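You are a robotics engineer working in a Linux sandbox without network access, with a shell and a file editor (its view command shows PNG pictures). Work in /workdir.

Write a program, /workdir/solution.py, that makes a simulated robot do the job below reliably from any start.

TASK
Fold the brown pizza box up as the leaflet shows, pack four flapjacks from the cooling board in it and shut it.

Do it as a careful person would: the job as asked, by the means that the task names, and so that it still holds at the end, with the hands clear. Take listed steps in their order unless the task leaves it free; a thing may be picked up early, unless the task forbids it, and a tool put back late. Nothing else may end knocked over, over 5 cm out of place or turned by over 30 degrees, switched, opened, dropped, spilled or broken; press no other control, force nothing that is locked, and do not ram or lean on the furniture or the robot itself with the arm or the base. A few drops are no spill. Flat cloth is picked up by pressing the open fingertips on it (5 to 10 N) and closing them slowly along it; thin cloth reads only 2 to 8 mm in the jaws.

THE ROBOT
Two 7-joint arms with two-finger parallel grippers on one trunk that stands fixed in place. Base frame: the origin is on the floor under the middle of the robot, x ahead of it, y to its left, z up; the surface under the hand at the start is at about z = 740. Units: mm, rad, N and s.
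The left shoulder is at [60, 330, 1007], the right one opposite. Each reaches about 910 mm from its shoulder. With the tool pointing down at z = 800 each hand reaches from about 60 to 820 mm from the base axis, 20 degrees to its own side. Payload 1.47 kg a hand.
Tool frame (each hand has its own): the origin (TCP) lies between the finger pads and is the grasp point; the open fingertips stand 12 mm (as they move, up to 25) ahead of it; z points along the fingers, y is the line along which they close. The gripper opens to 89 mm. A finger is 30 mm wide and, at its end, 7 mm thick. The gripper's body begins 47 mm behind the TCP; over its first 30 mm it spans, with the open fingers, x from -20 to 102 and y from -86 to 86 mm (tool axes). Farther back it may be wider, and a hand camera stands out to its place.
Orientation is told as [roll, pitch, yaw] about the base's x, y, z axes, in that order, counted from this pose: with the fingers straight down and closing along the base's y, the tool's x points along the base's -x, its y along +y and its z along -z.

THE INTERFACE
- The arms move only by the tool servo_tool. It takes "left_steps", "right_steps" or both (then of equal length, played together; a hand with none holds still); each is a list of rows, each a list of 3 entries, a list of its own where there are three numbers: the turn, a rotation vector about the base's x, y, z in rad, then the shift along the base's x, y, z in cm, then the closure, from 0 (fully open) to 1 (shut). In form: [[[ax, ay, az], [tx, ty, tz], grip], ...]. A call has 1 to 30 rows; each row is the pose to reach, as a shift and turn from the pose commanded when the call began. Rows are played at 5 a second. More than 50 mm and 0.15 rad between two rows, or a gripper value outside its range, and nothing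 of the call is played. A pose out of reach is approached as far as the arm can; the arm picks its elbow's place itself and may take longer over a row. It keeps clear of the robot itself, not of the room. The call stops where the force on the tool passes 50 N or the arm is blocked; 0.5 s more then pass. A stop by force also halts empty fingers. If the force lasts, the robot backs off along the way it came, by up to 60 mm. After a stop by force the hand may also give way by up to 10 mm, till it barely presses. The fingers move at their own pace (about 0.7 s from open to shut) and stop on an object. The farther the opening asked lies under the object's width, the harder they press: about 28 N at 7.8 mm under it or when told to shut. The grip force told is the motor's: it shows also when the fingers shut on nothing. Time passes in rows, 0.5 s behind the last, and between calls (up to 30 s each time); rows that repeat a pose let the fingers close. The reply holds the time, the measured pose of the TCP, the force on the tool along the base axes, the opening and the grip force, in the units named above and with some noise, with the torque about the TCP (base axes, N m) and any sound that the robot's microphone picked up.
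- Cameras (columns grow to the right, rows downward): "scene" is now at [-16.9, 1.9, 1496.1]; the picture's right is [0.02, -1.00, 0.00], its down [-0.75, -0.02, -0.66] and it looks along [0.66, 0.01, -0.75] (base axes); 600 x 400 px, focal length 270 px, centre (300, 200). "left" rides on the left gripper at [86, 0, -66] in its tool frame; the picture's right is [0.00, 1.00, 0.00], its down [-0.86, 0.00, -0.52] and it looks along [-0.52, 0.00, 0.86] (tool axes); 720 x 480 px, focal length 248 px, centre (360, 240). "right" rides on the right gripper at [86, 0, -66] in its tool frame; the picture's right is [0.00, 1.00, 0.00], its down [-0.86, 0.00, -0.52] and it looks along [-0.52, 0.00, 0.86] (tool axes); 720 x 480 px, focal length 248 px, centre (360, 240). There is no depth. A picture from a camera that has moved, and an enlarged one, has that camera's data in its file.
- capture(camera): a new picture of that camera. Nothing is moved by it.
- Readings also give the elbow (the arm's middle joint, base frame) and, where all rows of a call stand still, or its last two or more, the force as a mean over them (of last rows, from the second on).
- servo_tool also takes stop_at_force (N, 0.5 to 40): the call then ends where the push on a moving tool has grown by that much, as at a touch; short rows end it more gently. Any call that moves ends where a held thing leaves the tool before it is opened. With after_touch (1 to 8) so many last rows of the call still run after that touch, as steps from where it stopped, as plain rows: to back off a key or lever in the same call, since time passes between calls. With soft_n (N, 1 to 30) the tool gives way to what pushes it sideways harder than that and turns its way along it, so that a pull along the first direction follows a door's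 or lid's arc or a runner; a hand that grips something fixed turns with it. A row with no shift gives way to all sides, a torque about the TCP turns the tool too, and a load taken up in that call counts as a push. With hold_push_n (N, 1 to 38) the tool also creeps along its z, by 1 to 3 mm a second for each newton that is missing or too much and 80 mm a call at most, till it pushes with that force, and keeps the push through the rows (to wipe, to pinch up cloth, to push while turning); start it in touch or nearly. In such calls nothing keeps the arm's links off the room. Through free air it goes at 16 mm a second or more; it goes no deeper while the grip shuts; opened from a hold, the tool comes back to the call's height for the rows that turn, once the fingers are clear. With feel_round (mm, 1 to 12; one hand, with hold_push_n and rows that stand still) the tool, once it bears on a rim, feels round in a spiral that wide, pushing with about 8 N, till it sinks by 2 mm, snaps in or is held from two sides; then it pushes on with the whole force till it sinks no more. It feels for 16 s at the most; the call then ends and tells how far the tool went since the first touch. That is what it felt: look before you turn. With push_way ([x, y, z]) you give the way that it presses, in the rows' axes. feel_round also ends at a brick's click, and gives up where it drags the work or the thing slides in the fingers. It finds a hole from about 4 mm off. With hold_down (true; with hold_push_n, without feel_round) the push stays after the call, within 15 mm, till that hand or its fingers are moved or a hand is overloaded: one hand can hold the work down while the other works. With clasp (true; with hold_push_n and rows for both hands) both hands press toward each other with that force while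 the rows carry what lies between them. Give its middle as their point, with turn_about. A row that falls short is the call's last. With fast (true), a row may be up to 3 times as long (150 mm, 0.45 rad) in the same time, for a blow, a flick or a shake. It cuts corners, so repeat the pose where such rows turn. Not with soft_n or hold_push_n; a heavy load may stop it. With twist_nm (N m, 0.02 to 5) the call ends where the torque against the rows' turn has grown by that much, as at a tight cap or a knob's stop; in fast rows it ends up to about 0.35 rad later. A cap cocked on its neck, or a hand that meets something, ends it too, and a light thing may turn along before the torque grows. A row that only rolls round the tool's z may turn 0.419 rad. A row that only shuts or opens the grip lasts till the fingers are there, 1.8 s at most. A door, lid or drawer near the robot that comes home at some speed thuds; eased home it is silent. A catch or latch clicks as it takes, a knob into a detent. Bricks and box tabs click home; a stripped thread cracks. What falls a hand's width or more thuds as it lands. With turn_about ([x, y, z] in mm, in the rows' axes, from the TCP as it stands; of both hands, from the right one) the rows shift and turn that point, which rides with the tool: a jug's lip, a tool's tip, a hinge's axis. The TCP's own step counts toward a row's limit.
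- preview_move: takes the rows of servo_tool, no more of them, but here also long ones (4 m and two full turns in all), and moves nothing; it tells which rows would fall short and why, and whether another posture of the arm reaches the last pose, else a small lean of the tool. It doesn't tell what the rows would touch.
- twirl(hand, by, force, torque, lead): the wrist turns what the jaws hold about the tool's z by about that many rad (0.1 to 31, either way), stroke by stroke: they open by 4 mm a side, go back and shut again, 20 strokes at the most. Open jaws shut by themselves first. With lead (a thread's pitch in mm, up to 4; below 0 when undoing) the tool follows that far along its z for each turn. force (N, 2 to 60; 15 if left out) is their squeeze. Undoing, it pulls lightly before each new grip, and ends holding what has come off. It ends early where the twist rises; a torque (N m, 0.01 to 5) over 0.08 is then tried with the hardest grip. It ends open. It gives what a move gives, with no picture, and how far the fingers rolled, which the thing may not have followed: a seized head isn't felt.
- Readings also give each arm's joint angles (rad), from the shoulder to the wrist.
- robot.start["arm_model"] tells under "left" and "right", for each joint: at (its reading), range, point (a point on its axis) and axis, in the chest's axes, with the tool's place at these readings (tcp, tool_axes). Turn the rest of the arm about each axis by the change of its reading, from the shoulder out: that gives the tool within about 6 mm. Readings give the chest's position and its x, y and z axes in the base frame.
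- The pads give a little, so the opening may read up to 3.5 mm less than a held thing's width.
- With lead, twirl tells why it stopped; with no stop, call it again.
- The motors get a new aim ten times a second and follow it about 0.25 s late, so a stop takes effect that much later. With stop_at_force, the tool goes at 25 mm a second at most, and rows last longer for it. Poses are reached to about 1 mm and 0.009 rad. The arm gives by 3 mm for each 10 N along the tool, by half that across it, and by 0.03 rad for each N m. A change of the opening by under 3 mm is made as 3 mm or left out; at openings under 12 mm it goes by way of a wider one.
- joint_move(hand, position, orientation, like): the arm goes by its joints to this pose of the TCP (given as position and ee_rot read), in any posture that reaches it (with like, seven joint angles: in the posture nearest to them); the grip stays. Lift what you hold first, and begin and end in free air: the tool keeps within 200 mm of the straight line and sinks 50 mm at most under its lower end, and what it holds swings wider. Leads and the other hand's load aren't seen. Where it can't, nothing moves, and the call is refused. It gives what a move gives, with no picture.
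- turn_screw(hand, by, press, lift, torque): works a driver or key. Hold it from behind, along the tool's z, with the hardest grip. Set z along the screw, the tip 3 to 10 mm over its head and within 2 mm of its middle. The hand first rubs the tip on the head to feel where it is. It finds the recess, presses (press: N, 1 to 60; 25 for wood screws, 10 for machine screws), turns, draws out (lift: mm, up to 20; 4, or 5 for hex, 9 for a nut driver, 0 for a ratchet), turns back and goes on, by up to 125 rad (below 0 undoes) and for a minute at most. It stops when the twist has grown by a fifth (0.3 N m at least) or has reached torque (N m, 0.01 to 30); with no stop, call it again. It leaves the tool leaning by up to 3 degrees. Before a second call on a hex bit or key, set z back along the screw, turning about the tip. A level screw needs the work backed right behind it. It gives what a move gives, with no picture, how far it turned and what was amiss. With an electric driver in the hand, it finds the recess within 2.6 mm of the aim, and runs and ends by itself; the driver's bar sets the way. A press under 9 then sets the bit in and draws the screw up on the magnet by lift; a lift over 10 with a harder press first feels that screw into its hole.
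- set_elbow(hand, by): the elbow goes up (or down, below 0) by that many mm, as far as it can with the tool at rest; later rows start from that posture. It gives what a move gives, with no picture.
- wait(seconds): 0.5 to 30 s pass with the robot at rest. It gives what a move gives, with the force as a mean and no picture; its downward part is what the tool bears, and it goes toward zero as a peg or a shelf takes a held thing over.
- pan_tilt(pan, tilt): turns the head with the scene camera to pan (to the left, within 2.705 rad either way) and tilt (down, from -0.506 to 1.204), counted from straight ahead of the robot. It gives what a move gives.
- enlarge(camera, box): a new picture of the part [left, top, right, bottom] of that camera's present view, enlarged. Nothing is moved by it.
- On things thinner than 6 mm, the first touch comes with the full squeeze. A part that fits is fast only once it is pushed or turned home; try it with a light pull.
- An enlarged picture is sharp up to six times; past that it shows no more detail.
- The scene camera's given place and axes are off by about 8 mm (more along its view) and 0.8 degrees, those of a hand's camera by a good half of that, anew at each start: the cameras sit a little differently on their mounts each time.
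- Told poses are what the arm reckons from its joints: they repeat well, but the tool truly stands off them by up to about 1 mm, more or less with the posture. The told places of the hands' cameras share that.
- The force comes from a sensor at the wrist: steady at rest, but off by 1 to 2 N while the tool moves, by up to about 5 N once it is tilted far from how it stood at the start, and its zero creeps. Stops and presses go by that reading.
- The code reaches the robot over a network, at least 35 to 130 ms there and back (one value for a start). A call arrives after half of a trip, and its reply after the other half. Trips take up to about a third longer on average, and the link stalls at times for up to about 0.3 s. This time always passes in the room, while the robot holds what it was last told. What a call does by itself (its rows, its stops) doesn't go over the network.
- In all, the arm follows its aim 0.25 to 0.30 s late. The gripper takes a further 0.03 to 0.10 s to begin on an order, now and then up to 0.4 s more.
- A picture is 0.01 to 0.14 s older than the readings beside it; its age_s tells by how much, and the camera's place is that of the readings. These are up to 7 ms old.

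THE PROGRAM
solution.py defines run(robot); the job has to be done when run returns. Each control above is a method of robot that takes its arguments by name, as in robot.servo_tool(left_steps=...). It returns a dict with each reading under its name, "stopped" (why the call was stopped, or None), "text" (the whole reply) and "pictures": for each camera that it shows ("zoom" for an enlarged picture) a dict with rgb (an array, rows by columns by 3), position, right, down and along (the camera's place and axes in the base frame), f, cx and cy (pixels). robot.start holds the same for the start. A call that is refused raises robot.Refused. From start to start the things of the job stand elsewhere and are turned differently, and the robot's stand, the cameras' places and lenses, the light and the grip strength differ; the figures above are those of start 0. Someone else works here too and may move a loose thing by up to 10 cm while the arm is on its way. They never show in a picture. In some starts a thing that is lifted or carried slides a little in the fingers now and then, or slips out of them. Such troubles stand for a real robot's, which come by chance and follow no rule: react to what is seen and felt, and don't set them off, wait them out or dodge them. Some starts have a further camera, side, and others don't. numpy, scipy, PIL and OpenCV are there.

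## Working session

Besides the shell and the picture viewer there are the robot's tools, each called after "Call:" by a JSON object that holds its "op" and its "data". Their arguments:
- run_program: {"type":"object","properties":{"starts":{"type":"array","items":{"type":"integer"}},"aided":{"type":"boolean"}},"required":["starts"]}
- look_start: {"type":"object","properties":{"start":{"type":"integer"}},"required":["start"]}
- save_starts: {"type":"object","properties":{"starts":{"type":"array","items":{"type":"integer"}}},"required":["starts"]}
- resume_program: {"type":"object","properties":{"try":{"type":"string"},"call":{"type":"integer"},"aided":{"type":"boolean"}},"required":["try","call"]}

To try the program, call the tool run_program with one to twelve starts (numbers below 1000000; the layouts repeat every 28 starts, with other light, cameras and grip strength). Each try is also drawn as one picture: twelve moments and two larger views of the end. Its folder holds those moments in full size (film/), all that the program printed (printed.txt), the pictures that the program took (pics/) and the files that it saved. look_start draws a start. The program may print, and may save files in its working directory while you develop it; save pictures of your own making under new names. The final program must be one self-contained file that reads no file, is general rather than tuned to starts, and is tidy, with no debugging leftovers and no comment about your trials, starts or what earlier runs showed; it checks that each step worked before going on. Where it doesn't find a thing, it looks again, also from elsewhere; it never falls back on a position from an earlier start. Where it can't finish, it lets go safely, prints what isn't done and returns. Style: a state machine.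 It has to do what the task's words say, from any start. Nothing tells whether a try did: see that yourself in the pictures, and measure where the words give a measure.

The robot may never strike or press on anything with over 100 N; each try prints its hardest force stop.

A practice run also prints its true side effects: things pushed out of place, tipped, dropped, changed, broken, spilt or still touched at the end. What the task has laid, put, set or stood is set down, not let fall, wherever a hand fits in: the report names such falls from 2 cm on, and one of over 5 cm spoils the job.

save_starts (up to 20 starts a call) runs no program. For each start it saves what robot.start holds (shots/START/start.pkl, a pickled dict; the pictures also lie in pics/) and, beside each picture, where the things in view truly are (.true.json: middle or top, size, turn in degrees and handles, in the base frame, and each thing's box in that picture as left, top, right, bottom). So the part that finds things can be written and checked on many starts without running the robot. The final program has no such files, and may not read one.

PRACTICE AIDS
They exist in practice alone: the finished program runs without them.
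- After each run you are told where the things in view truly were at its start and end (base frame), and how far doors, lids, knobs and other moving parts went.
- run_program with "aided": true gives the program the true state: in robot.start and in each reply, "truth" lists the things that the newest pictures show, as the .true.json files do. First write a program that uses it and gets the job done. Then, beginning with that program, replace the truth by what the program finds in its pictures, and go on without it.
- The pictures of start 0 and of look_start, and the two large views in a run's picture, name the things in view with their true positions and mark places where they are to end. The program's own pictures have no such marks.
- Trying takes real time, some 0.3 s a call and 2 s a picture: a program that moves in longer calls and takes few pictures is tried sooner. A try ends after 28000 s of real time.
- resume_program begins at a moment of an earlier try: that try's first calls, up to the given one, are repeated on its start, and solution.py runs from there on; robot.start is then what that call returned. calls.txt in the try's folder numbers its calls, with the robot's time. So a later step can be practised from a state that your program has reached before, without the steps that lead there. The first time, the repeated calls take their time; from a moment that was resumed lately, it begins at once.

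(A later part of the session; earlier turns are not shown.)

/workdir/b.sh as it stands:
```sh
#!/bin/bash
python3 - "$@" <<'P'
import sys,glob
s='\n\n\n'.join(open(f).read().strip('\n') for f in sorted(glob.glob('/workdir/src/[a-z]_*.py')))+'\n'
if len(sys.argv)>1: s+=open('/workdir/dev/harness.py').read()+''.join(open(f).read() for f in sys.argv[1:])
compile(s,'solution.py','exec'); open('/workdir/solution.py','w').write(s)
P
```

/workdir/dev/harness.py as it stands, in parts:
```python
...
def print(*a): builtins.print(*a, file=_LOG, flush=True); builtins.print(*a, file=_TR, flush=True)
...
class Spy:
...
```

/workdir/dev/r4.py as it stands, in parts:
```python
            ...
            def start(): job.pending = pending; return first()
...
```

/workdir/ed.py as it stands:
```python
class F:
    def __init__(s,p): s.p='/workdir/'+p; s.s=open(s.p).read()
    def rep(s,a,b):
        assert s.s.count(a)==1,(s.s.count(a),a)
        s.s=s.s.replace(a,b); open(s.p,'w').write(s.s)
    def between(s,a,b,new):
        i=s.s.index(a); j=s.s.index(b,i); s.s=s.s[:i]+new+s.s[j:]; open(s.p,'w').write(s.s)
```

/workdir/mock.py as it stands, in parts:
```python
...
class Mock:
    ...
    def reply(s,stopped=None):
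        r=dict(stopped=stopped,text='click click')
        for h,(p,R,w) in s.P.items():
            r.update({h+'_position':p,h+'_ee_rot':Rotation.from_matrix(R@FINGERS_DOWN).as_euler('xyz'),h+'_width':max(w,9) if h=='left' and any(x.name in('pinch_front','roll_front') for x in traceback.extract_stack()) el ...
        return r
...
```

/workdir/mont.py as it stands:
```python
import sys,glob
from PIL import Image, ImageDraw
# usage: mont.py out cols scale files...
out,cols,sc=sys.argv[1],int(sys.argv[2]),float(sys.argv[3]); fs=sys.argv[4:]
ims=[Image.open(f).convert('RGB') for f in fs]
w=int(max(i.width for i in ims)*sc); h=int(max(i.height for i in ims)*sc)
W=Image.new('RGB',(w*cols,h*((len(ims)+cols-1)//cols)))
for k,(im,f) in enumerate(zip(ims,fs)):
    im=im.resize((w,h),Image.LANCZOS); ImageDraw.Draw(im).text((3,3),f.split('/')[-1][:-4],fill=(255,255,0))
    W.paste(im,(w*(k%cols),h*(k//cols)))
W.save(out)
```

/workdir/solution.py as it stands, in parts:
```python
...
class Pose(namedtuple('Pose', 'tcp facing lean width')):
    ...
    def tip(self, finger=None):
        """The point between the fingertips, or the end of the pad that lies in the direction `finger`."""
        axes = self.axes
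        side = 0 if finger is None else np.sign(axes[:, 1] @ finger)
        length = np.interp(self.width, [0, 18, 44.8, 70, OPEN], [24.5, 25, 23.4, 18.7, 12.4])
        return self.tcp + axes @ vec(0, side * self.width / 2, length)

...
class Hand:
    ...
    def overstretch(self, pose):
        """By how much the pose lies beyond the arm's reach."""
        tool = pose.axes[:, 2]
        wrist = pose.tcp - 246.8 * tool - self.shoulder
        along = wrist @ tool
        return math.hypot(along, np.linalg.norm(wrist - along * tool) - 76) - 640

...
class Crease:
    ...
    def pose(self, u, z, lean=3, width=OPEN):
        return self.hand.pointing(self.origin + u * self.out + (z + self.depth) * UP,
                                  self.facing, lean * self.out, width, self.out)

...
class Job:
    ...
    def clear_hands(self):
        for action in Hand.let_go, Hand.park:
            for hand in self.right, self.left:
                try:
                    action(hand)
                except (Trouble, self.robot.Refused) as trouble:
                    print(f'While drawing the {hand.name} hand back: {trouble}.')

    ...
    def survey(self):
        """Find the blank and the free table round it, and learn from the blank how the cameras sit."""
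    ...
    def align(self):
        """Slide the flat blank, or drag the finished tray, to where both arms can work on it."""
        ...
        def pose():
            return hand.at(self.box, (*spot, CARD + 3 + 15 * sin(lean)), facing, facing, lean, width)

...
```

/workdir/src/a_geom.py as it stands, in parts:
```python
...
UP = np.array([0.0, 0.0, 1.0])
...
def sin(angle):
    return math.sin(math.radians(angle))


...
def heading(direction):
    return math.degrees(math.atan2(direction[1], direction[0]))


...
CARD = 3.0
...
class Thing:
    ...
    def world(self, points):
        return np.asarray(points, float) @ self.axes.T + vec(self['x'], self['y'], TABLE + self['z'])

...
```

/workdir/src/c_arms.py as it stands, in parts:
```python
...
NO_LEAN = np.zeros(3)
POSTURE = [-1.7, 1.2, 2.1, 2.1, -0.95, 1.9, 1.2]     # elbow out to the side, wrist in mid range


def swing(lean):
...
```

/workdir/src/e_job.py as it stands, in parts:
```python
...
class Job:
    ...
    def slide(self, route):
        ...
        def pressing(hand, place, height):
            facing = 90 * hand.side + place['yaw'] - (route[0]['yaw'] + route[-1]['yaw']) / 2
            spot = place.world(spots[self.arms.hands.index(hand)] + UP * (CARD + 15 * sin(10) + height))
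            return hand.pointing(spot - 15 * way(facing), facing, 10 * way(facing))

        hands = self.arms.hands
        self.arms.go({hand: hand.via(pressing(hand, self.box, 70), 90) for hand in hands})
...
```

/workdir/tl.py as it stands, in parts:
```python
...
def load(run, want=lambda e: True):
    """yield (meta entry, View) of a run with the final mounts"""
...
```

```bash
cd /workdir && grep -h "slipped out" -B3 runs/07[0-4]_*/log.txt | grep "   ! \|slipped" | cut -c1-220; grep -l "slipped out" runs/07*/log.txt runs/07*/printed.txt
```

```text
   ! 350 staged/pack/put stopped in row 28 (left hand): the held thing left the tool; the commanded pose is now the measured one
While packing the four flapjacks: the flapjack has slipped out.
   ! 360 staged/pack/put stopped in row 14 (left hand): the held thing left the tool; the commanded pose is now the measured one
While packing the four flapjacks: the flapjack has slipped out.
   ! 483 staged/pack/put stopped in row 8 (left hand): the held thing left the tool; the commanded pose is now the measured one
While packing the four flapjacks: the flapjack has slipped out.
   ! 493 pack/pick/take stopped in row 3 (left hand): the held thing left the tool; the commanded pose is now the measured one
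While packing the four flapjacks: the flapjack has slipped out.
   ! 416 staged/pack/put stopped in row 16 (left hand): the held thing left the tool; the commanded pose is now the measured one
While packing the four flapjacks: the flapjack has slipped out.
runs/071_start10/log.txt
runs/071_start13/log.txt
runs/072_start1/log.txt
runs/074_start101/log.txt
runs/074_start124/log.txt
runs/075_start198/printed.txt
runs/075_start199/printed.txt
runs/075_start203/printed.txt
runs/075_start205/printed.txt
```

```bash
cd /workdir/runs/075_start200/pics && sed -n 1,36p ../calls.txt | tr '\n' ';'; echo; for f in 031_left 032_right 039_left 040_right; do cat $f.json; echo; done; python3 /workdir/mont.py /tmp/m200.png 3 0.8 006_scene.png 031_left.png 032_right.png 039_left.png 040_right.png 051_scene.png
```

```text
1 5.2 s joint_move;2 10.9 s joint_move;3 12.1 s pan_tilt;4 12.1 s capture;5 12.8 s enlarge;6 14.7 s servo_tool;7 14.8 s capture;8 16.7 s servo_tool;9 16.7 s capture;10 19.8 s servo_tool;11 19.9 s capture;12 21.3 s servo_tool;13 21.4 s capture;14 24.5 s servo_tool;15 27.5 s servo_tool;16 27.6 s capture;17 29.2 s servo_tool;18 29.3 s capture;19 32.4 s servo_tool;20 32.4 s capture;21 34.0 s servo_tool;22 34.1 s capture;23 38.4 s servo_tool;24 43.8 s servo_tool;25 43.9 s capture;26 44.0 s capture;27 46.0 s servo_tool;28 47.5 s servo_tool;29 49.0 s servo_tool;30 50.1 s servo_tool;31 51.9 s servo_tool;32 52.1 s capture;33 52.2 s capture;34 54.8 s servo_tool;35 56.8 s servo_tool;36 58.1 s servo_tool;
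{"position": [662.1, 105.7, 889.9], "right": [0.9427, -0.3336, 0.0001], "down": [-0.2514, -0.7098, 0.658], "along": [-0.2195, -0.6203, -0.7531], "f": 247.7, "cx": 360.0, "cy": 240.0, "age_s": 0.024}
{"position": [434.0, -428.3, 889.5], "right": [-0.9434, 0.3317, -0.0023], "down": [0.2484, 0.7112, 0.6576], "along": [0.2198, 0.6198, -0.7534], "f": 247.7, "cx": 360.0, "cy": 240.0, "age_s": 0.018}
{"position": [589.5, 90.9, 820.4], "right": [0.9714, -0.2374, 0.0126], "down": [-0.1871, -0.7307, 0.6565], "along": [-0.1466, -0.64, -0.7542], "f": 247.7, "cx": 360.0, "cy": 240.0, "age_s": 0.044}
{"position": [410.7, -460.7, 818.7], "right": [-0.9706, 0.2406, 0.0038], "down": [0.1838, 0.7308, 0.6573], "along": [0.1555, 0.6388, -0.7536], "f": 247.7, "cx": 360.0, "cy": 240.0, "age_s": 0.028}
```

View /tmp/m200.png

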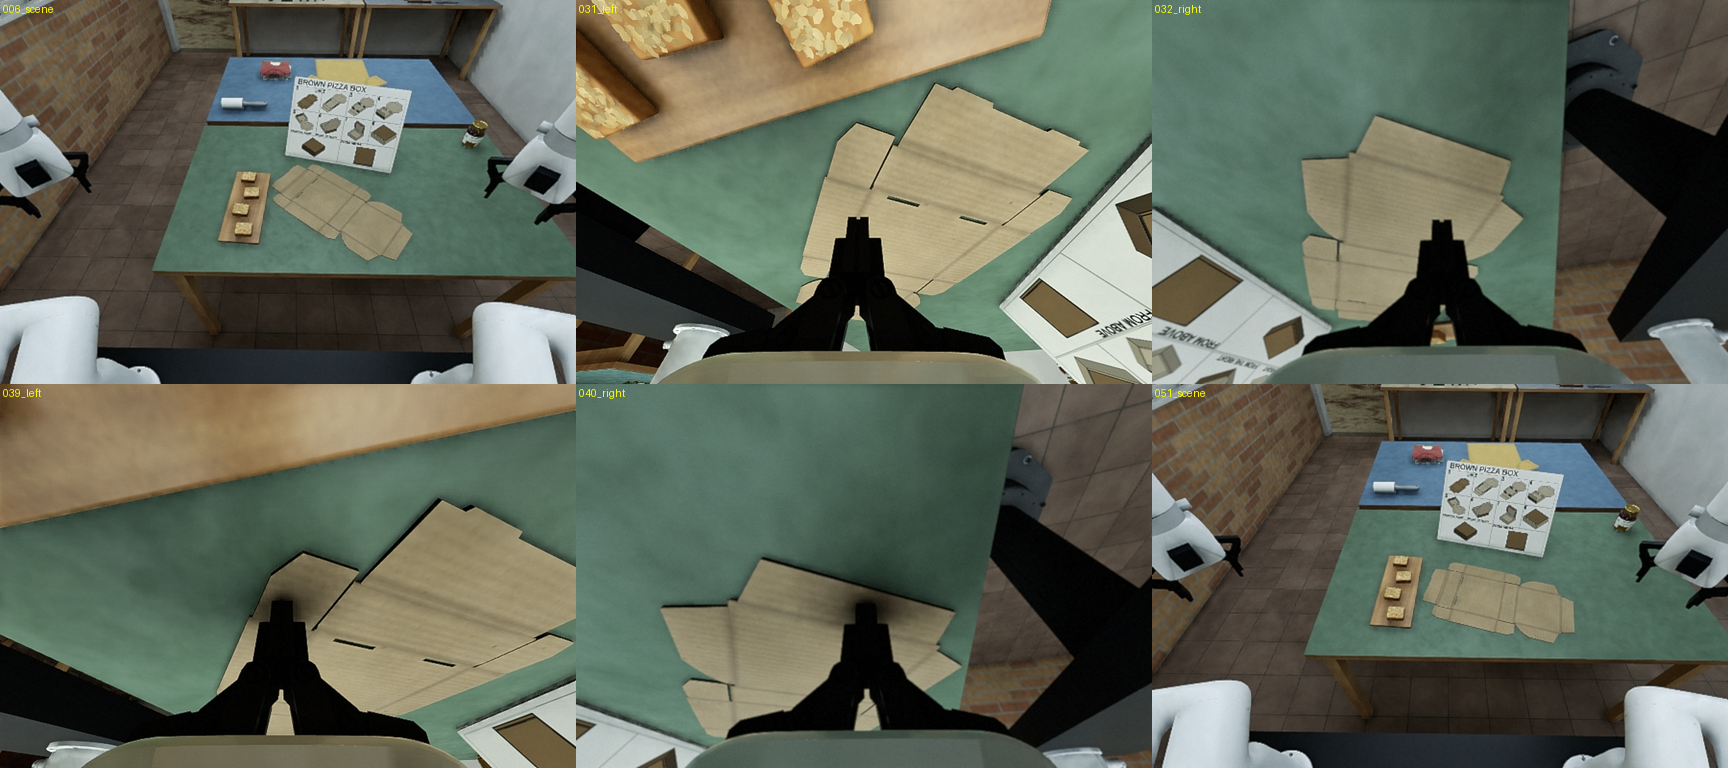

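```bash
cd /workdir && cp solution.py final_075.py && cat > dev/r200.py <<'E'
def run(robot):
    spy = Spy(robot); job = spy.job = Job(spy)
    def play(rows, slack, options, _f=job.arms.play):
        if job.room and len(rows) == 2:
            for h, path in rows.items():
                print('   plan', h.name, len(path), 'tip', path[0].tip(), path[-1].tip(), 'facing %.0f..%.0f' % (path[0].facing, path[-1].facing), 'lean', path[0].lean, path[-1].lean, 'over %.0f' % h.overstretch(path[-1]))
        return _f(rows, slack, options)
    job.arms.play = play
    def read(reply, _f=job.arms.read):
        _f(reply)
        if job.room: print('   got', reply['left_joint angles'], job.left.pose.tip(), reply['left_force'], reply['left_elbow'], '|', job.right.pose.tip(), reply['right_force'], reply['stopped'])
    job.arms.read = read
    try:
        job.survey(); job.align()
    except Exception:
        print(traceback.format_exc()[-300:])
        job.clear_hands()
E
./b.sh dev/r200.py
```

```text
(no output)
```

Call:
{"op": "resume_program", "data": {"try": "075_start200", "call": 1}}

```text
start 200: the program ran to its end; ended at 90 s after 71 calls; force stops 0; side effects: none; picture: runs/076_start200/film.png
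truly, at the start (base frame, mm): brown pizza box middle [646.0, -124.0, 741.0], turned 140.0 degrees; flapjack middle [572.0, 156.0, 759.0], turned -98.0 degrees; brown pizza box inside top [645.0, -125.0, 743.0], turned 140.0 degrees; flapjack middle [726.0, 146.0, 759.0], turned -95.0 degrees; flapjack middle [494.0, 137.0, 759.0], turned -91.0 degrees; flapjack middle [648.0, 127.0, 759.0], turned -88.0 degrees; brown pizza box right back ear middle [501.0, -134.0, 741.0], turned to 0.0 degrees (shut 90.0, open 0.0); brown pizza box right lid wing middle [446.0, -217.0, 741.0], turned to 0.0 degrees (shut 90.0, open 0.0); cooling board middle [610.0, 141.0, 745.0], turned -94.0 degrees; brown pizza box right side middle [565.0, -57.0, 741.0], turned to -0.0 degrees (shut 90.0, open 0.0); brown pizza box back wall middle [582.0, -202.0, 741.0], turned to -0.0 degrees (shut 90.0, open 0.0); brown pizza box lid middle [521.0, -276.0, 741.0], turned to 0.0 degrees (shut 90.0, open 0.0); brown pizza box lid flap middle [464.0, -346.0, 741.0], turned to 0.0 degrees (shut 90.0, open 0.0); brown pizza box right front ear middle [630.0, 22.0, 741.0], turned to -0.0 degrees (shut 90.0, open 0.0); brown pizza box left lid wing middle [593.0, -339.0, 741.0], turned to 0.0 degrees (shut 90.0, open 0.0); brown pizza box left back ear middle [664.0, -269.0, 741.0], turned to 0.0 degrees (shut 90.0, open 0.0)
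truly, at the end (base frame, mm): brown pizza box middle [529.0, -141.0, 742.0], turned 179.0 degrees; flapjack middle [572.0, 156.0, 759.0], turned -98.0 degrees; brown pizza box inside top [529.0, -143.0, 743.0], turned 179.0 degrees; flapjack middle [726.0, 146.0, 759.0], turned -95.0 degrees; flapjack middle [494.0, 137.0, 759.0], turned -91.0 degrees; flapjack middle [648.0, 127.0, 759.0], turned -88.0 degrees; brown pizza box inner wall middle [532.0, 14.0, 742.0], turned to 0.0 degrees (shut 90.0, open 0.0); brown pizza box lid flap middle [523.0, -428.0, 741.0], turned to 0.0 degrees (shut 90.0, open 0.0); brown pizza box wall top middle [531.0, -13.0, 742.0], turned to -0.0 degrees (shut 90.0, open 0.0); brown pizza box front wall middle [531.0, -40.0, 742.0], turned to -0.0 degrees (shut 90.0, open 0.0); brown pizza box lid middle [525.0, -337.0, 741.0], turned to 0.0 degrees (shut 90.0, open 0.0); brown pizza box right front ear middle [425.0, -36.0, 742.0], turned to 0.0 degrees (shut 90.0, open 0.0); brown pizza box left front ear middle [636.0, -41.0, 742.0], turned to 0.0 degrees (shut 90.0, open 0.0); brown pizza box left lid wing middle [620.0, -342.0, 742.0], turned to 0.0 degrees (shut 90.0, open 0.0); brown pizza box right lid wing middle [429.0, -338.0, 742.0], turned to 0.0 degrees (shut 90.0, open 0.0); cooling board middle [610.0, 141.0, 745.0], turned -94.0 degrees
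truly, parts that move: brown pizza box right back ear turns from 90 (shut) to 0 (open) degrees: 0 at the start, 0 to 0 on the way, 0 at the end; brown pizza box right lid wing turns from 90 (shut) to 0 (open) degrees: 0 at the start, 0 to 0 on the way, 0 at the end; brown pizza box right side turns from 90 (shut) to 0 (open) degrees: -0 at the start, -0.1 to -0 on the way, -0 at the end; brown pizza box back wall turns from 90 (shut) to 0 (open) degrees: -0 at the start, -0 to -0 on the way, -0 at the end; brown pizza box lid turns from 90 (shut) to 0 (open) degrees: 0 at the start, 0 to 0 on the way, 0 at the end; brown pizza box lid flap turns from 90 (shut) to 0 (open) degrees: 0 at the start, -0.1 to 0 on the way, 0 at the end; brown pizza box right front ear turns from 90 (shut) to 0 (open) degrees: -0 at the start, -0 to -0 on the way, 0 at the end; brown pizza box left lid wing turns from 90 (shut) to 0 (open) degrees: 0 at the start, 0 to 0 on the way, 0 at the end
```

```bash
cd /workdir && ./b.sh && md5sum solution.py; d=$(ls -d runs/076*); echo $d; cut -c1-230 $d/log.txt | head -50
```

```text
5f798b8a45572ec2254f07128e34bb90  solution.py
runs/076_start200
   got [-1.937, 1.234, 2.281, 2.157, -0.859, 1.906, 1.257] [ 369.9  469.7 1037.5] [0.1, 0.0, -0.1] [2.1, 592.0, 1135.9] | [ 551.4 -334.1  929.8] [-0.1, 0.1, 0.2] None
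   got [-1.937, 1.234, 2.281, 2.157, -0.859, 1.906, 1.257] [ 369.9  469.8 1037.5] [0.2, 0.0, 0.1] [2.1, 592.0, 1135.9] | [ 552.2 -104.8  850.4] [0.1, -0.1, -0.2] None
   got [-1.937, 1.234, 2.281, 2.159, -0.859, 1.906, 1.257] [ 369.9  469.8 1037.5] [0.2, 0.0, 0.0] [2.1, 592.0, 1135.9] | [ 551.8 -151.1 1000.1] [0.1, 0.1, 0.2] None
   got [-1.937, 1.234, 2.281, 2.157, -0.859, 1.906, 1.257] [ 370.   469.8 1037.4] [0.1, 0.0, -0.1] [2.1, 592.0, 1135.9] | [ 551.  -260.2  859.9] [0.3, 0.3, 0.2] None
   got [-1.939, 1.234, 2.281, 2.159, -0.859, 1.906, 1.257] [ 369.9  469.8 1037.5] [0.0, 0.1, 0.1] [2.1, 592.0, 1135.9] | [ 370.9 -469.7 1037.6] [0.1, 0.1, 0.1] None
   got [-0.176, 0.761, 1.14, 1.47, -0.696, 1.361, 2.58] [551.2  -8.5 929.6] [0.2, 0.4, 0.0] [283.0, 321.0, 1203.9] | [ 370.8 -469.8 1037.6] [-0.1, 0.2, 0.1] None
   got [0.501, 1.169, 0.885, 0.761, -0.817, 1.382, 2.642] [ 552.5 -198.5  850.6] [0.1, -0.1, -0.1] [288.0, 157.9, 1090.9] | [ 370.9 -469.6 1037.5] [0.3, 0.1, -0.1] None
   got [0.435, 1.0, 1.084, 0.747, -0.899, 1.517, 1.08] [ 551.6 -190.6  999.5] [0.1, -0.3, 0.0] [276.1, 179.0, 1145.1] | [ 370.9 -469.6 1037.5] [0.1, 0.1, 0.0] None
   got [0.021, 1.023, 1.152, 1.311, -0.922, 1.365, 1.143] [551.4 -81.7 859.7] [0.2, -0.1, 0.1] [320.1, 277.1, 1142.0] | [ 370.9 -469.7 1037.5] [0.2, 0.3, 0.2] None
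   got [-2.07, 1.093, 2.265, 2.175, -0.766, 1.778, 1.15] [ 369.8  469.4 1037.6] [-0.1, 0.1, 0.2] [-22.0, 563.8, 1172.1] | [ 371.  -469.4 1037.5] [-0.1, -0.2, 0.4] None
   plan left 15 tip [ 370.   470.  1037.6] [627.   12.1 815.6] facing 45..70 lean [0. 0. 0.] [3.4 9.4 0. ] over -67
   plan right 15 tip [ 370.  -470.  1037.6] [ 467.1 -334.8  815.6] facing -45..-110 lean [0. 0. 0.] [-3.4 -9.4  0. ] over -313
   got [-0.199, 1.028, 1.042, 1.346, -0.731, 1.173, 2.061] [627.   12.3 816. ] [0.1, -0.3, 0.2] [327.8, 338.0, 1136.0] | [ 467.6 -333.9  815.5] [-0.1, 0.2, 0.4] None
   plan left 2 tip [627.3  11.9 783.6] [627.5  11.6 751.6] facing 70..70 lean [3.4 9.4 0. ] [3.4 9.4 0. ] over -71
   plan right 2 tip [ 466.6 -334.7  783.6] [ 466.  -334.6  751.6] facing -110..-110 lean [-3.4 -9.4  0. ] [-3.4 -9.4  0. ] over -323
   got [-0.176, 1.117, 0.976, 1.361, -0.78, 1.072, 2.058] [626.9  12.  751.2] [0.2, -0.2, 0.2] [340.1, 335.1, 1108.9] | [ 466.6 -334.3  751.6] [-0.3, 0.4, 0.3] None
   got [-0.169, 1.124, 0.967, 1.358, -0.78, 1.065, 2.056] [627.8  11.5 746.4] [0.3, -0.3, 0.7] [340.0, 333.7, 1107.0] | [ 466.9 -334.4  751.8] [-0.2, 0.4, 0.3] stopped in row 5 (left hand): the force on the tool changed by as much
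   got [-0.169, 1.124, 0.967, 1.358, -0.78, 1.065, 2.056] [627.7  11.5 746.4] [0.1, 0.0, 0.4] [340.0, 333.7, 1107.0] | [ 467.  -334.   745.5] [-0.2, 0.1, 0.7] stopped in row 6 (right hand): the force on the tool changed by as much
   plan left 2 tip [627.5  11.6 741.4] [627.5  11.6 741.4] facing 70..70 lean [3.4 9.4 0. ] [3.4 9.4 0. ] over -71
   plan right 2 tip [ 466.  -334.6  740.5] [ 466.  -334.6  740.5] facing -110..-110 lean [-3.4 -9.4  0. ] [-3.4 -9.4  0. ] over -323
   got [-0.166, 1.124, 0.963, 1.356, -0.78, 1.063, 2.058] [627.8  11.5 746.1] [-2.8, 1.9, 7.4] [341.1, 333.1, 1106.9] | [ 466.9 -334.1  745.1] [-1.1, 0.9, 10.3] None
   plan left 6 tip [614.8  -3.4 739.4] [561.5  -5.9 739.4] facing 70..76 lean [3.4 9.4 0. ] [2.4 9.7 0. ] over -127
   plan right 6 tip [ 454.9 -350.3  738.5] [ 436.3 -366.8  738.5] facing -110..-104 lean [-3.4 -9.4  0. ] [-2.4 -9.7  0. ] over -342
   got [-0.236, 0.993, 0.976, 1.667, -0.815, 0.894, 2.32] [566.2  -6.5 745.9] [3.7, -0.3, 7.5] [324.2, 348.9, 1142.8] | [ 435.2 -363.4  745.1] [-5.5, 5.1, 17.1] None
   plan left 10 tip [550.1  -7.8 738.4] [452.2 -36.7 737.4] facing 79..104 lean [1.9 9.8 0. ] [-2.4  9.7  0. ] over -217
   plan right 10 tip [ 449.3 -381.1  737.9] [ 511.5 -414.1  737.9] facing -98..-76 lean [-1.5 -9.9  0. ] [ 2.4 -9.7  0. ] over -235
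   got [-0.115, 0.675, 0.841, 2.075, -0.766, 0.559, 3.035] [457.1 -36.1 743.3] [4.7, 2.1, 9.1] [274.1, 314.9, 1213.9] | [ 512.3 -414.6  744.7] [-4.1, -0.1, 15.4] None
   plan left 3 tip [452.2 -36.7 753.6] [452.2 -36.7 835.6] facing 104..104 lean [-2.4  9.7  0. ] [-2.4  9.7  0. ] over -209
   plan right 3 tip [ 511.5 -414.1  753.6] [ 511.5 -414.1  835.6] facing -76..-76 lean [ 2.4 -9.7  0. ] [ 2.4 -9.7  0. ] over -222
   got [-0.176, 0.41, 0.941, 2.091, -0.367, 0.679, 2.789] [451.4 -36.8 835.7] [0.2, -0.4, 0.2] [210.9, 314.0, 1263.0] | [ 511.4 -415.1  836. ] [0.0, -0.2, 0.3] None
   plan left 7 tip [452.2 -36.7 835.6] [629.9   2.4 815.6] facing 104..82 lean [-2.4  9.7  0. ] [1.4 9.9 0. ] over -70
   plan right 7 tip [ 511.5 -414.1  835.6] [ 509.6 -400.3  815.6] facing -76..-98 lean [ 2.4 -9.7  0. ] [-1.4 -9.9  0. ] over -250
   got [-0.079, 0.897, 0.806, 1.379, -0.503, 1.04, 2.169] [629.9   2.3 816.7] [0.2, -0.2, 0.1] [314.1, 312.0, 1162.0] | [ 508.4 -400.7  815.6] [0.0, 0.0, 0.3] None
   plan left 2 tip [629.8   3.2 783.6] [629.7   4.1 751.6] facing 82..82 lean [1.4 9.9 0. ] [1.4 9.9 0. ] over -76
   plan right 2 tip [ 509.9 -399.6  783.6] [ 510.2 -398.9  751.6] facing -98..-98 lean [-1.4 -9.9  0. ] [-1.4 -9.9  0. ] over -257
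   got [-0.058, 0.979, 0.747, 1.417, -0.552, 0.918, 2.182] [629.2   3.5 752.6] [0.2, -0.2, 0.1] [326.0, 310.0, 1139.0] | [ 509.  -399.1  751.9] [0.0, 0.2, 0.2] None
   got [-0.054, 0.988, 0.738, 1.417, -0.553, 0.908, 2.18] [629.7   4.  746.4] [0.4, -0.6, 0.5] [327.0, 309.1, 1136.1] | [ 509.1 -399.2  751.8] [0.1, 0.2, 0.3] stopped in row 5 (left hand): the force on the tool changed by as much 
   got [-0.054, 0.986, 0.738, 1.417, -0.553, 0.908, 2.18] [629.5   4.  746.5] [0.0, -0.2, 0.5] [327.0, 309.1, 1136.1] | [ 509.2 -399.4  745.3] [0.1, 0.1, 0.7] stopped in row 5 (right hand): the force on the tool changed by as much
   plan left 2 tip [629.7   4.1 741.4] [629.7   4.1 741.4] facing 82..82 lean [1.4 9.9 0. ] [1.4 9.9 0. ] over -76
   plan right 2 tip [ 510.2 -398.9  740.3] [ 510.2 -398.9  740.3] facing -98..-98 lean [-1.4 -9.9  0. ] [-1.4 -9.9  0. ] over -257
   got [-0.051, 0.988, 0.735, 1.415, -0.553, 0.906, 2.182] [630.1   4.  746.1] [-2.0, 1.3, 7.0] [328.1, 308.0, 1135.9] | [ 509.6 -399.1  744.8] [-4.8, -1.9, 10.9] None
   plan left 4 tip [615.7  -1.1 739.4] [585.7  -1.1 739.4] facing 82..82 lean [1.4 9.9 0. ] [1.4 9.9 0. ] over -112
   plan right 4 tip [ 495.4 -403.8  738.3] [ 465.4 -403.8  738.3] facing -98..-98 lean [-1.4 -9.9  0. ] [-1.4 -9.9  0. ] over -299
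   got [-0.086, 0.885, 0.744, 1.621, -0.557, 0.798, 2.251] [590.7  -0.7 746.1] [4.3, 0.3, 8.2] [312.9, 316.0, 1162.8] | [ 470.1 -404.4  745. ] [4.1, -1.1, 11.5] None
   plan left 5 tip [574.1   0.6 738.4] [525.6   5.1 737.4] facing 85..98 lean [0.9 9.9 0. ] [-1.4  9.9  0. ] over -179
   plan right 5 tip [ 480.3 -410.   736.3] [ 521.4 -415.1  736.3] facing -93..-82 lean [ -0.5 -10.    0. ] [ 1.4 -9.9  0. ] over -230
   got [-0.108, 0.696, 0.714, 1.934, -0.548, 0.588, 2.615] [532.6   5.  746.2] [5.5, 0.1, 10.5] [280.8, 318.8, 1206.1] | [ 522.4 -415.   744.7] [-6.4, -1.6, 18.3] None
   plan left 3 tip [525.6   5.1 753.6] [525.6   5.1 835.6] facing 98..98 lean [-1.4  9.9  0. ] [-1.4  9.9  0. ] over -171
   plan right 3 tip [ 521.4 -415.1  753.6] [ 521.4 -415.1  835.6] facing -82..-82 lean [ 1.4 -9.9  0. ] [ 1.4 -9.9  0. ] over -217
   got [-0.22, 0.531, 0.869, 1.92, -0.379, 0.775, 2.522] [526.4   5.7 834.4] [0.3, -0.2, 0.2] [242.1, 330.0, 1242.0] | [ 521.  -414.8  835.5] [-0.1, 0.1, -0.2] None
```

```bash
cd /workdir && python3 - <<'E'
import pickle,glob
s=pickle.load(open(sorted(glob.glob('shots/*/start.pkl'))[0],'rb'))
print(s['arm_model']['left']['range']); print(s['arm_model']['right']['range'])
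E
grep -h "slide" runs/07[0-4]_*/trace.txt | grep -v "^#" | wc -l
grep "slide" runs/06*/trace.txt runs/07[0-4]_*/trace.txt | grep "lim" | sed -E 's/runs\/([0-9]+_start[0-9]+)\/trace.txt: +([0-9]+).*L(.*)/\1 \2 L\3/' | cut -c1-200 | tail -30
echo; grep -h "lim" runs/07[0-4]_*/trace.txt | sed -E 's/^ +[0-9]+ t=[0-9]+ ([a-z_\/]+) .*(lim[lr][0-9]).*/\1 \2/' | sort | uniq -c | sort -rn | head -20
```

```text
[[-3.05433, 3.05433], [-2.02458, 2.05949], [-3.05433, 3.05433], [-0.05236, 3.15905], [-3.05433, 3.05433], [-1.65806, 3.10669], [-3.05433, 3.05433]]
[[-3.05433, 3.05433], [-2.02458, 2.05949], [-3.05433, 3.05433], [-0.05236, 3.15905], [-3.05433, 3.05433], [-1.65806, 3.10669], [-3.05433, 3.05433]]
1131
072_start1 65 L* [139.  -42.6   5.2] w0.0 g22 F [-1.4 -3.1 12. ] liml7:0.08 R* [-142.6  166.2    4.4] w0.0 g22 F [ 5.1  5.3 15.9]
072_start32 36 L* [182.1   3.5   2.3] w0.0 g23 F [-2.1 -3.6  8.8] liml7:0.04 R* [-84.7 276.4   5. ] w0.0 g22 F [ 3.8  2.  14. ]
074_start116 36 L* [179.3   6.6   2.5] w0.0 g17 F [-2.6 -5.3  9.5] liml7:0.03 R* [-88.1 281.6   4.8] w0.0 g15 F [ 1.9  2.6 13.8]

    113 staged/pack/put liml7
     18 pack/put/draw_back liml7
     15 fold_front/latch/press limr7
      9 staged/fold_sides/fold_up limr7
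      6 pack/pick/approach liml7
      5 staged/fold_front/latch limr7
      5 staged/fold_ears/fold_ear liml7
      5 pack/pick/take liml7
      5 looked/look_into_tray/hover liml7
      4 prise/lean_on_edge/feel_table limr7
      4 pick/take/grip_gently liml7
      4 fold_front/latch/lift_off limr7
      3 staged/align/slide liml7
      2 shut/close_lid/hover liml7
      2 align/drag/park limr6
      1 staged/fold_front/latch limr5
      1 recover/clear_hands/park limr5
      1 align/drag/park limr5
```

```bash
cd /workdir && python3 - <<'E'
exec(open('/workdir/ed.py').read())
F('src/e_job.py').rep("""            facing = 90 * hand.side + place['yaw'] - (route[0]['yaw'] + route[-1]['yaw']) / 2
            spot = place.world(spots[self.arms.hands.index(hand)] + UP * (CARD + 15 * sin(10) + height))
""","""            spot = place.world(spots[self.arms.hands.index(hand)] + UP * (CARD + 15 * sin(10) + height))
            facing = min(90 * hand.side + place['yaw'] - (route[0]['yaw'] + route[-1]['yaw']) / 2,
                         heading(spot - hand.shoulder) + WRIST_PLAY)
""")
F('src/c_arms.py').rep("""POSTURE = [-1.7, 1.2, 2.1, 2.1, -0.95, 1.9, 1.2]     # elbow out to the side, wrist in mid range
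""","""POSTURE = [-1.7, 1.2, 2.1, 2.1, -0.95, 1.9, 1.2]     # elbow out to the side, wrist in mid range
WRIST_PLAY = 134        # how far left of the line from its shoulder a hand can face, clear of the wrist's stop
""")
E
python3 - <<'E'
import glob,os
for r in ('075_start197','075_start207'):
    fs=sorted(glob.glob(f'/workdir/runs/{r}/pics/*.png'),key=lambda f:int(os.path.basename(f).split('_')[0]))
    n=[os.path.basename(f)[:-4] for f in fs]
    for i,x in enumerate(n):
        if x.endswith('scene') and i>8 and n[i+1].endswith('zoom') and i+2<len(n) and n[i+2].endswith('right'): print(r,n[i-3:i+6])
E
```

```text
075_start197 ['301_right', '305_right', '323_right', '330_scene', '331_zoom', '333_right', '336_left', '340_left', '341_right']
075_start197 ['482_zoom', '490_left', '492_left', '509_scene', '510_zoom', '512_right', '515_left']
075_start207 ['166_right', '171_left', '183_left', '191_scene', '192_zoom', '194_right', '197_left', '202_left', '203_right']
075_start207 ['480_zoom', '488_left', '490_left', '507_scene', '508_zoom', '510_right', '513_left']
```

```bash
cd /workdir/runs && python3 /workdir/mont.py /tmp/m2.png 4 0.6 075_start197/pics/305_right.png 075_start197/pics/323_right.png 075_start197/pics/331_zoom.png 075_start197/pics/333_right.png 075_start207/pics/171_left.png 075_start207/pics/183_left.png 075_start207/pics/192_zoom.png 075_start207/pics/197_left.png; grep -A45 "^2[78]0 " 075_start197/calls.txt | sed -n 1,60p | tr '\n' ';'
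```

```text
270 458.8 s servo_tool;271 460.4 s servo_tool;272 461.6 s servo_tool;273 464.1 s servo_tool;274 465.1 s servo_tool;275 466.9 s servo_tool;276 469.3 s servo_tool;277 470.5 s servo_tool;278 471.7 s servo_tool;279 477.5 s servo_tool;280 479.5 s servo_tool;281 480.9 s servo_tool;282 480.9 s capture;283 482.4 s servo_tool;284 483.6 s servo_tool;285 485.8 s servo_tool;286 487.6 s joint_move;287 492.0 s servo_tool;288 495.1 s joint_move;289 495.2 s capture;290 496.2 s enlarge;291 498.6 s servo_tool;292 498.7 s capture;293 501.1 s servo_tool;294 505.1 s servo_tool;295 505.1 s capture;296 508.4 s servo_tool;297 512.1 s servo_tool;298 517.3 s servo_tool;299 517.4 s capture;300 517.5 s capture;301 519.3 s servo_tool;302 521.0 s servo_tool;303 522.5 s servo_tool;304 522.5 s capture;305 527.1 s servo_tool;306 528.8 s servo_tool;307 531.0 s servo_tool;308 532.6 s servo_tool;309 534.2 s servo_tool;310 536.2 s servo_tool;311 538.0 s servo_tool;312 539.6 s servo_tool;313 541.8 s servo_tool;314 543.2 s servo_tool;315 544.4 s servo_tool;316 545.6 s servo_tool;317 547.4 s servo_tool;318 548.4 s servo_tool;319 550.2 s servo_tool;320 552.6 s servo_tool;321 553.8 s servo_tool;322 555.0 s servo_tool;323 560.8 s servo_tool;324 562.8 s servo_tool;325 564.2 s servo_tool;
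```

View /tmp/m2.png

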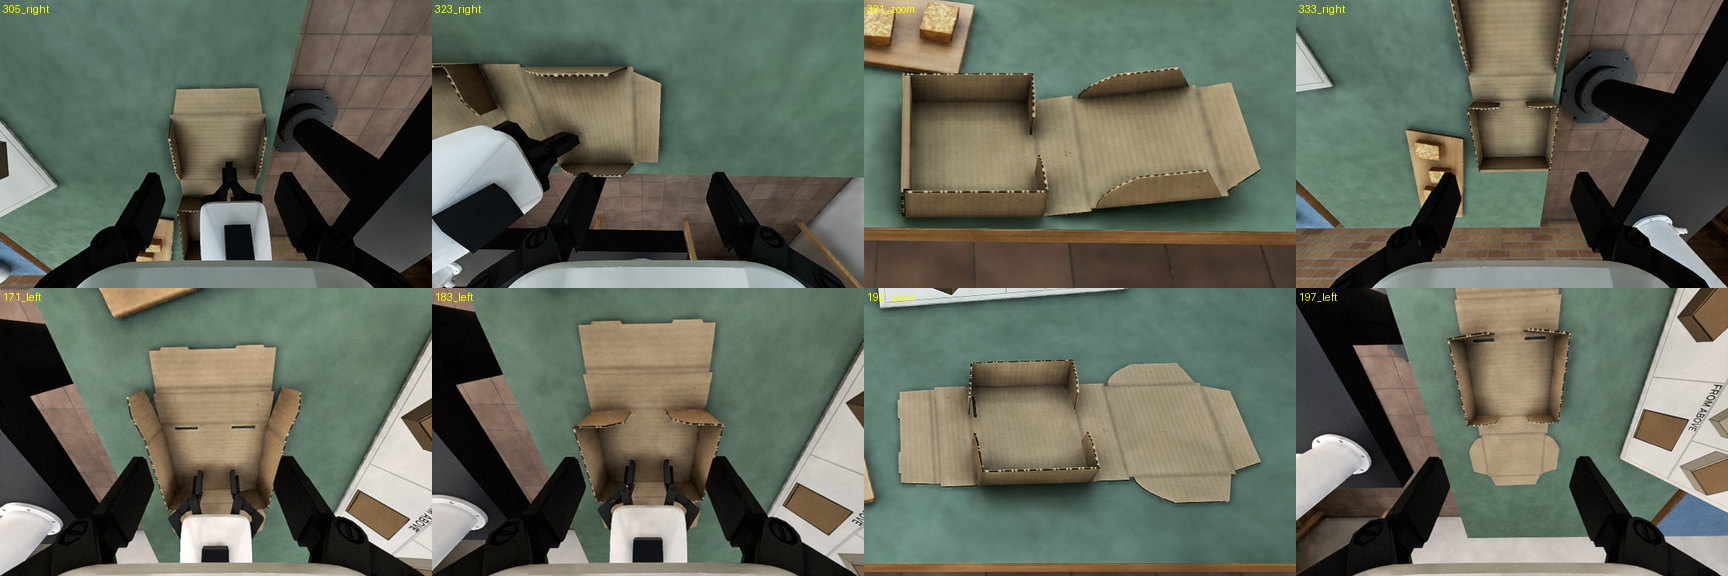

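```bash
cd /workdir && ./b.sh && awk 'length>120' solution.py | wc -l; diff final_075.py solution.py; md5sum solution.py; cp -r src src_bak8
```

```text
0
548a549
> WRIST_PLAY = 134        # how far left of the line from its shoulder a hand can face, clear of the wrist's stop
1177d1177
<             facing = 90 * hand.side + place['yaw'] - (route[0]['yaw'] + route[-1]['yaw']) / 2
1178a1179,1180
>             facing = min(90 * hand.side + place['yaw'] - (route[0]['yaw'] + route[-1]['yaw']) / 2,
>                          heading(spot - hand.shoulder) + WRIST_PLAY)
6392eeef0693688da5c5efca0cdff279  solution.py
```

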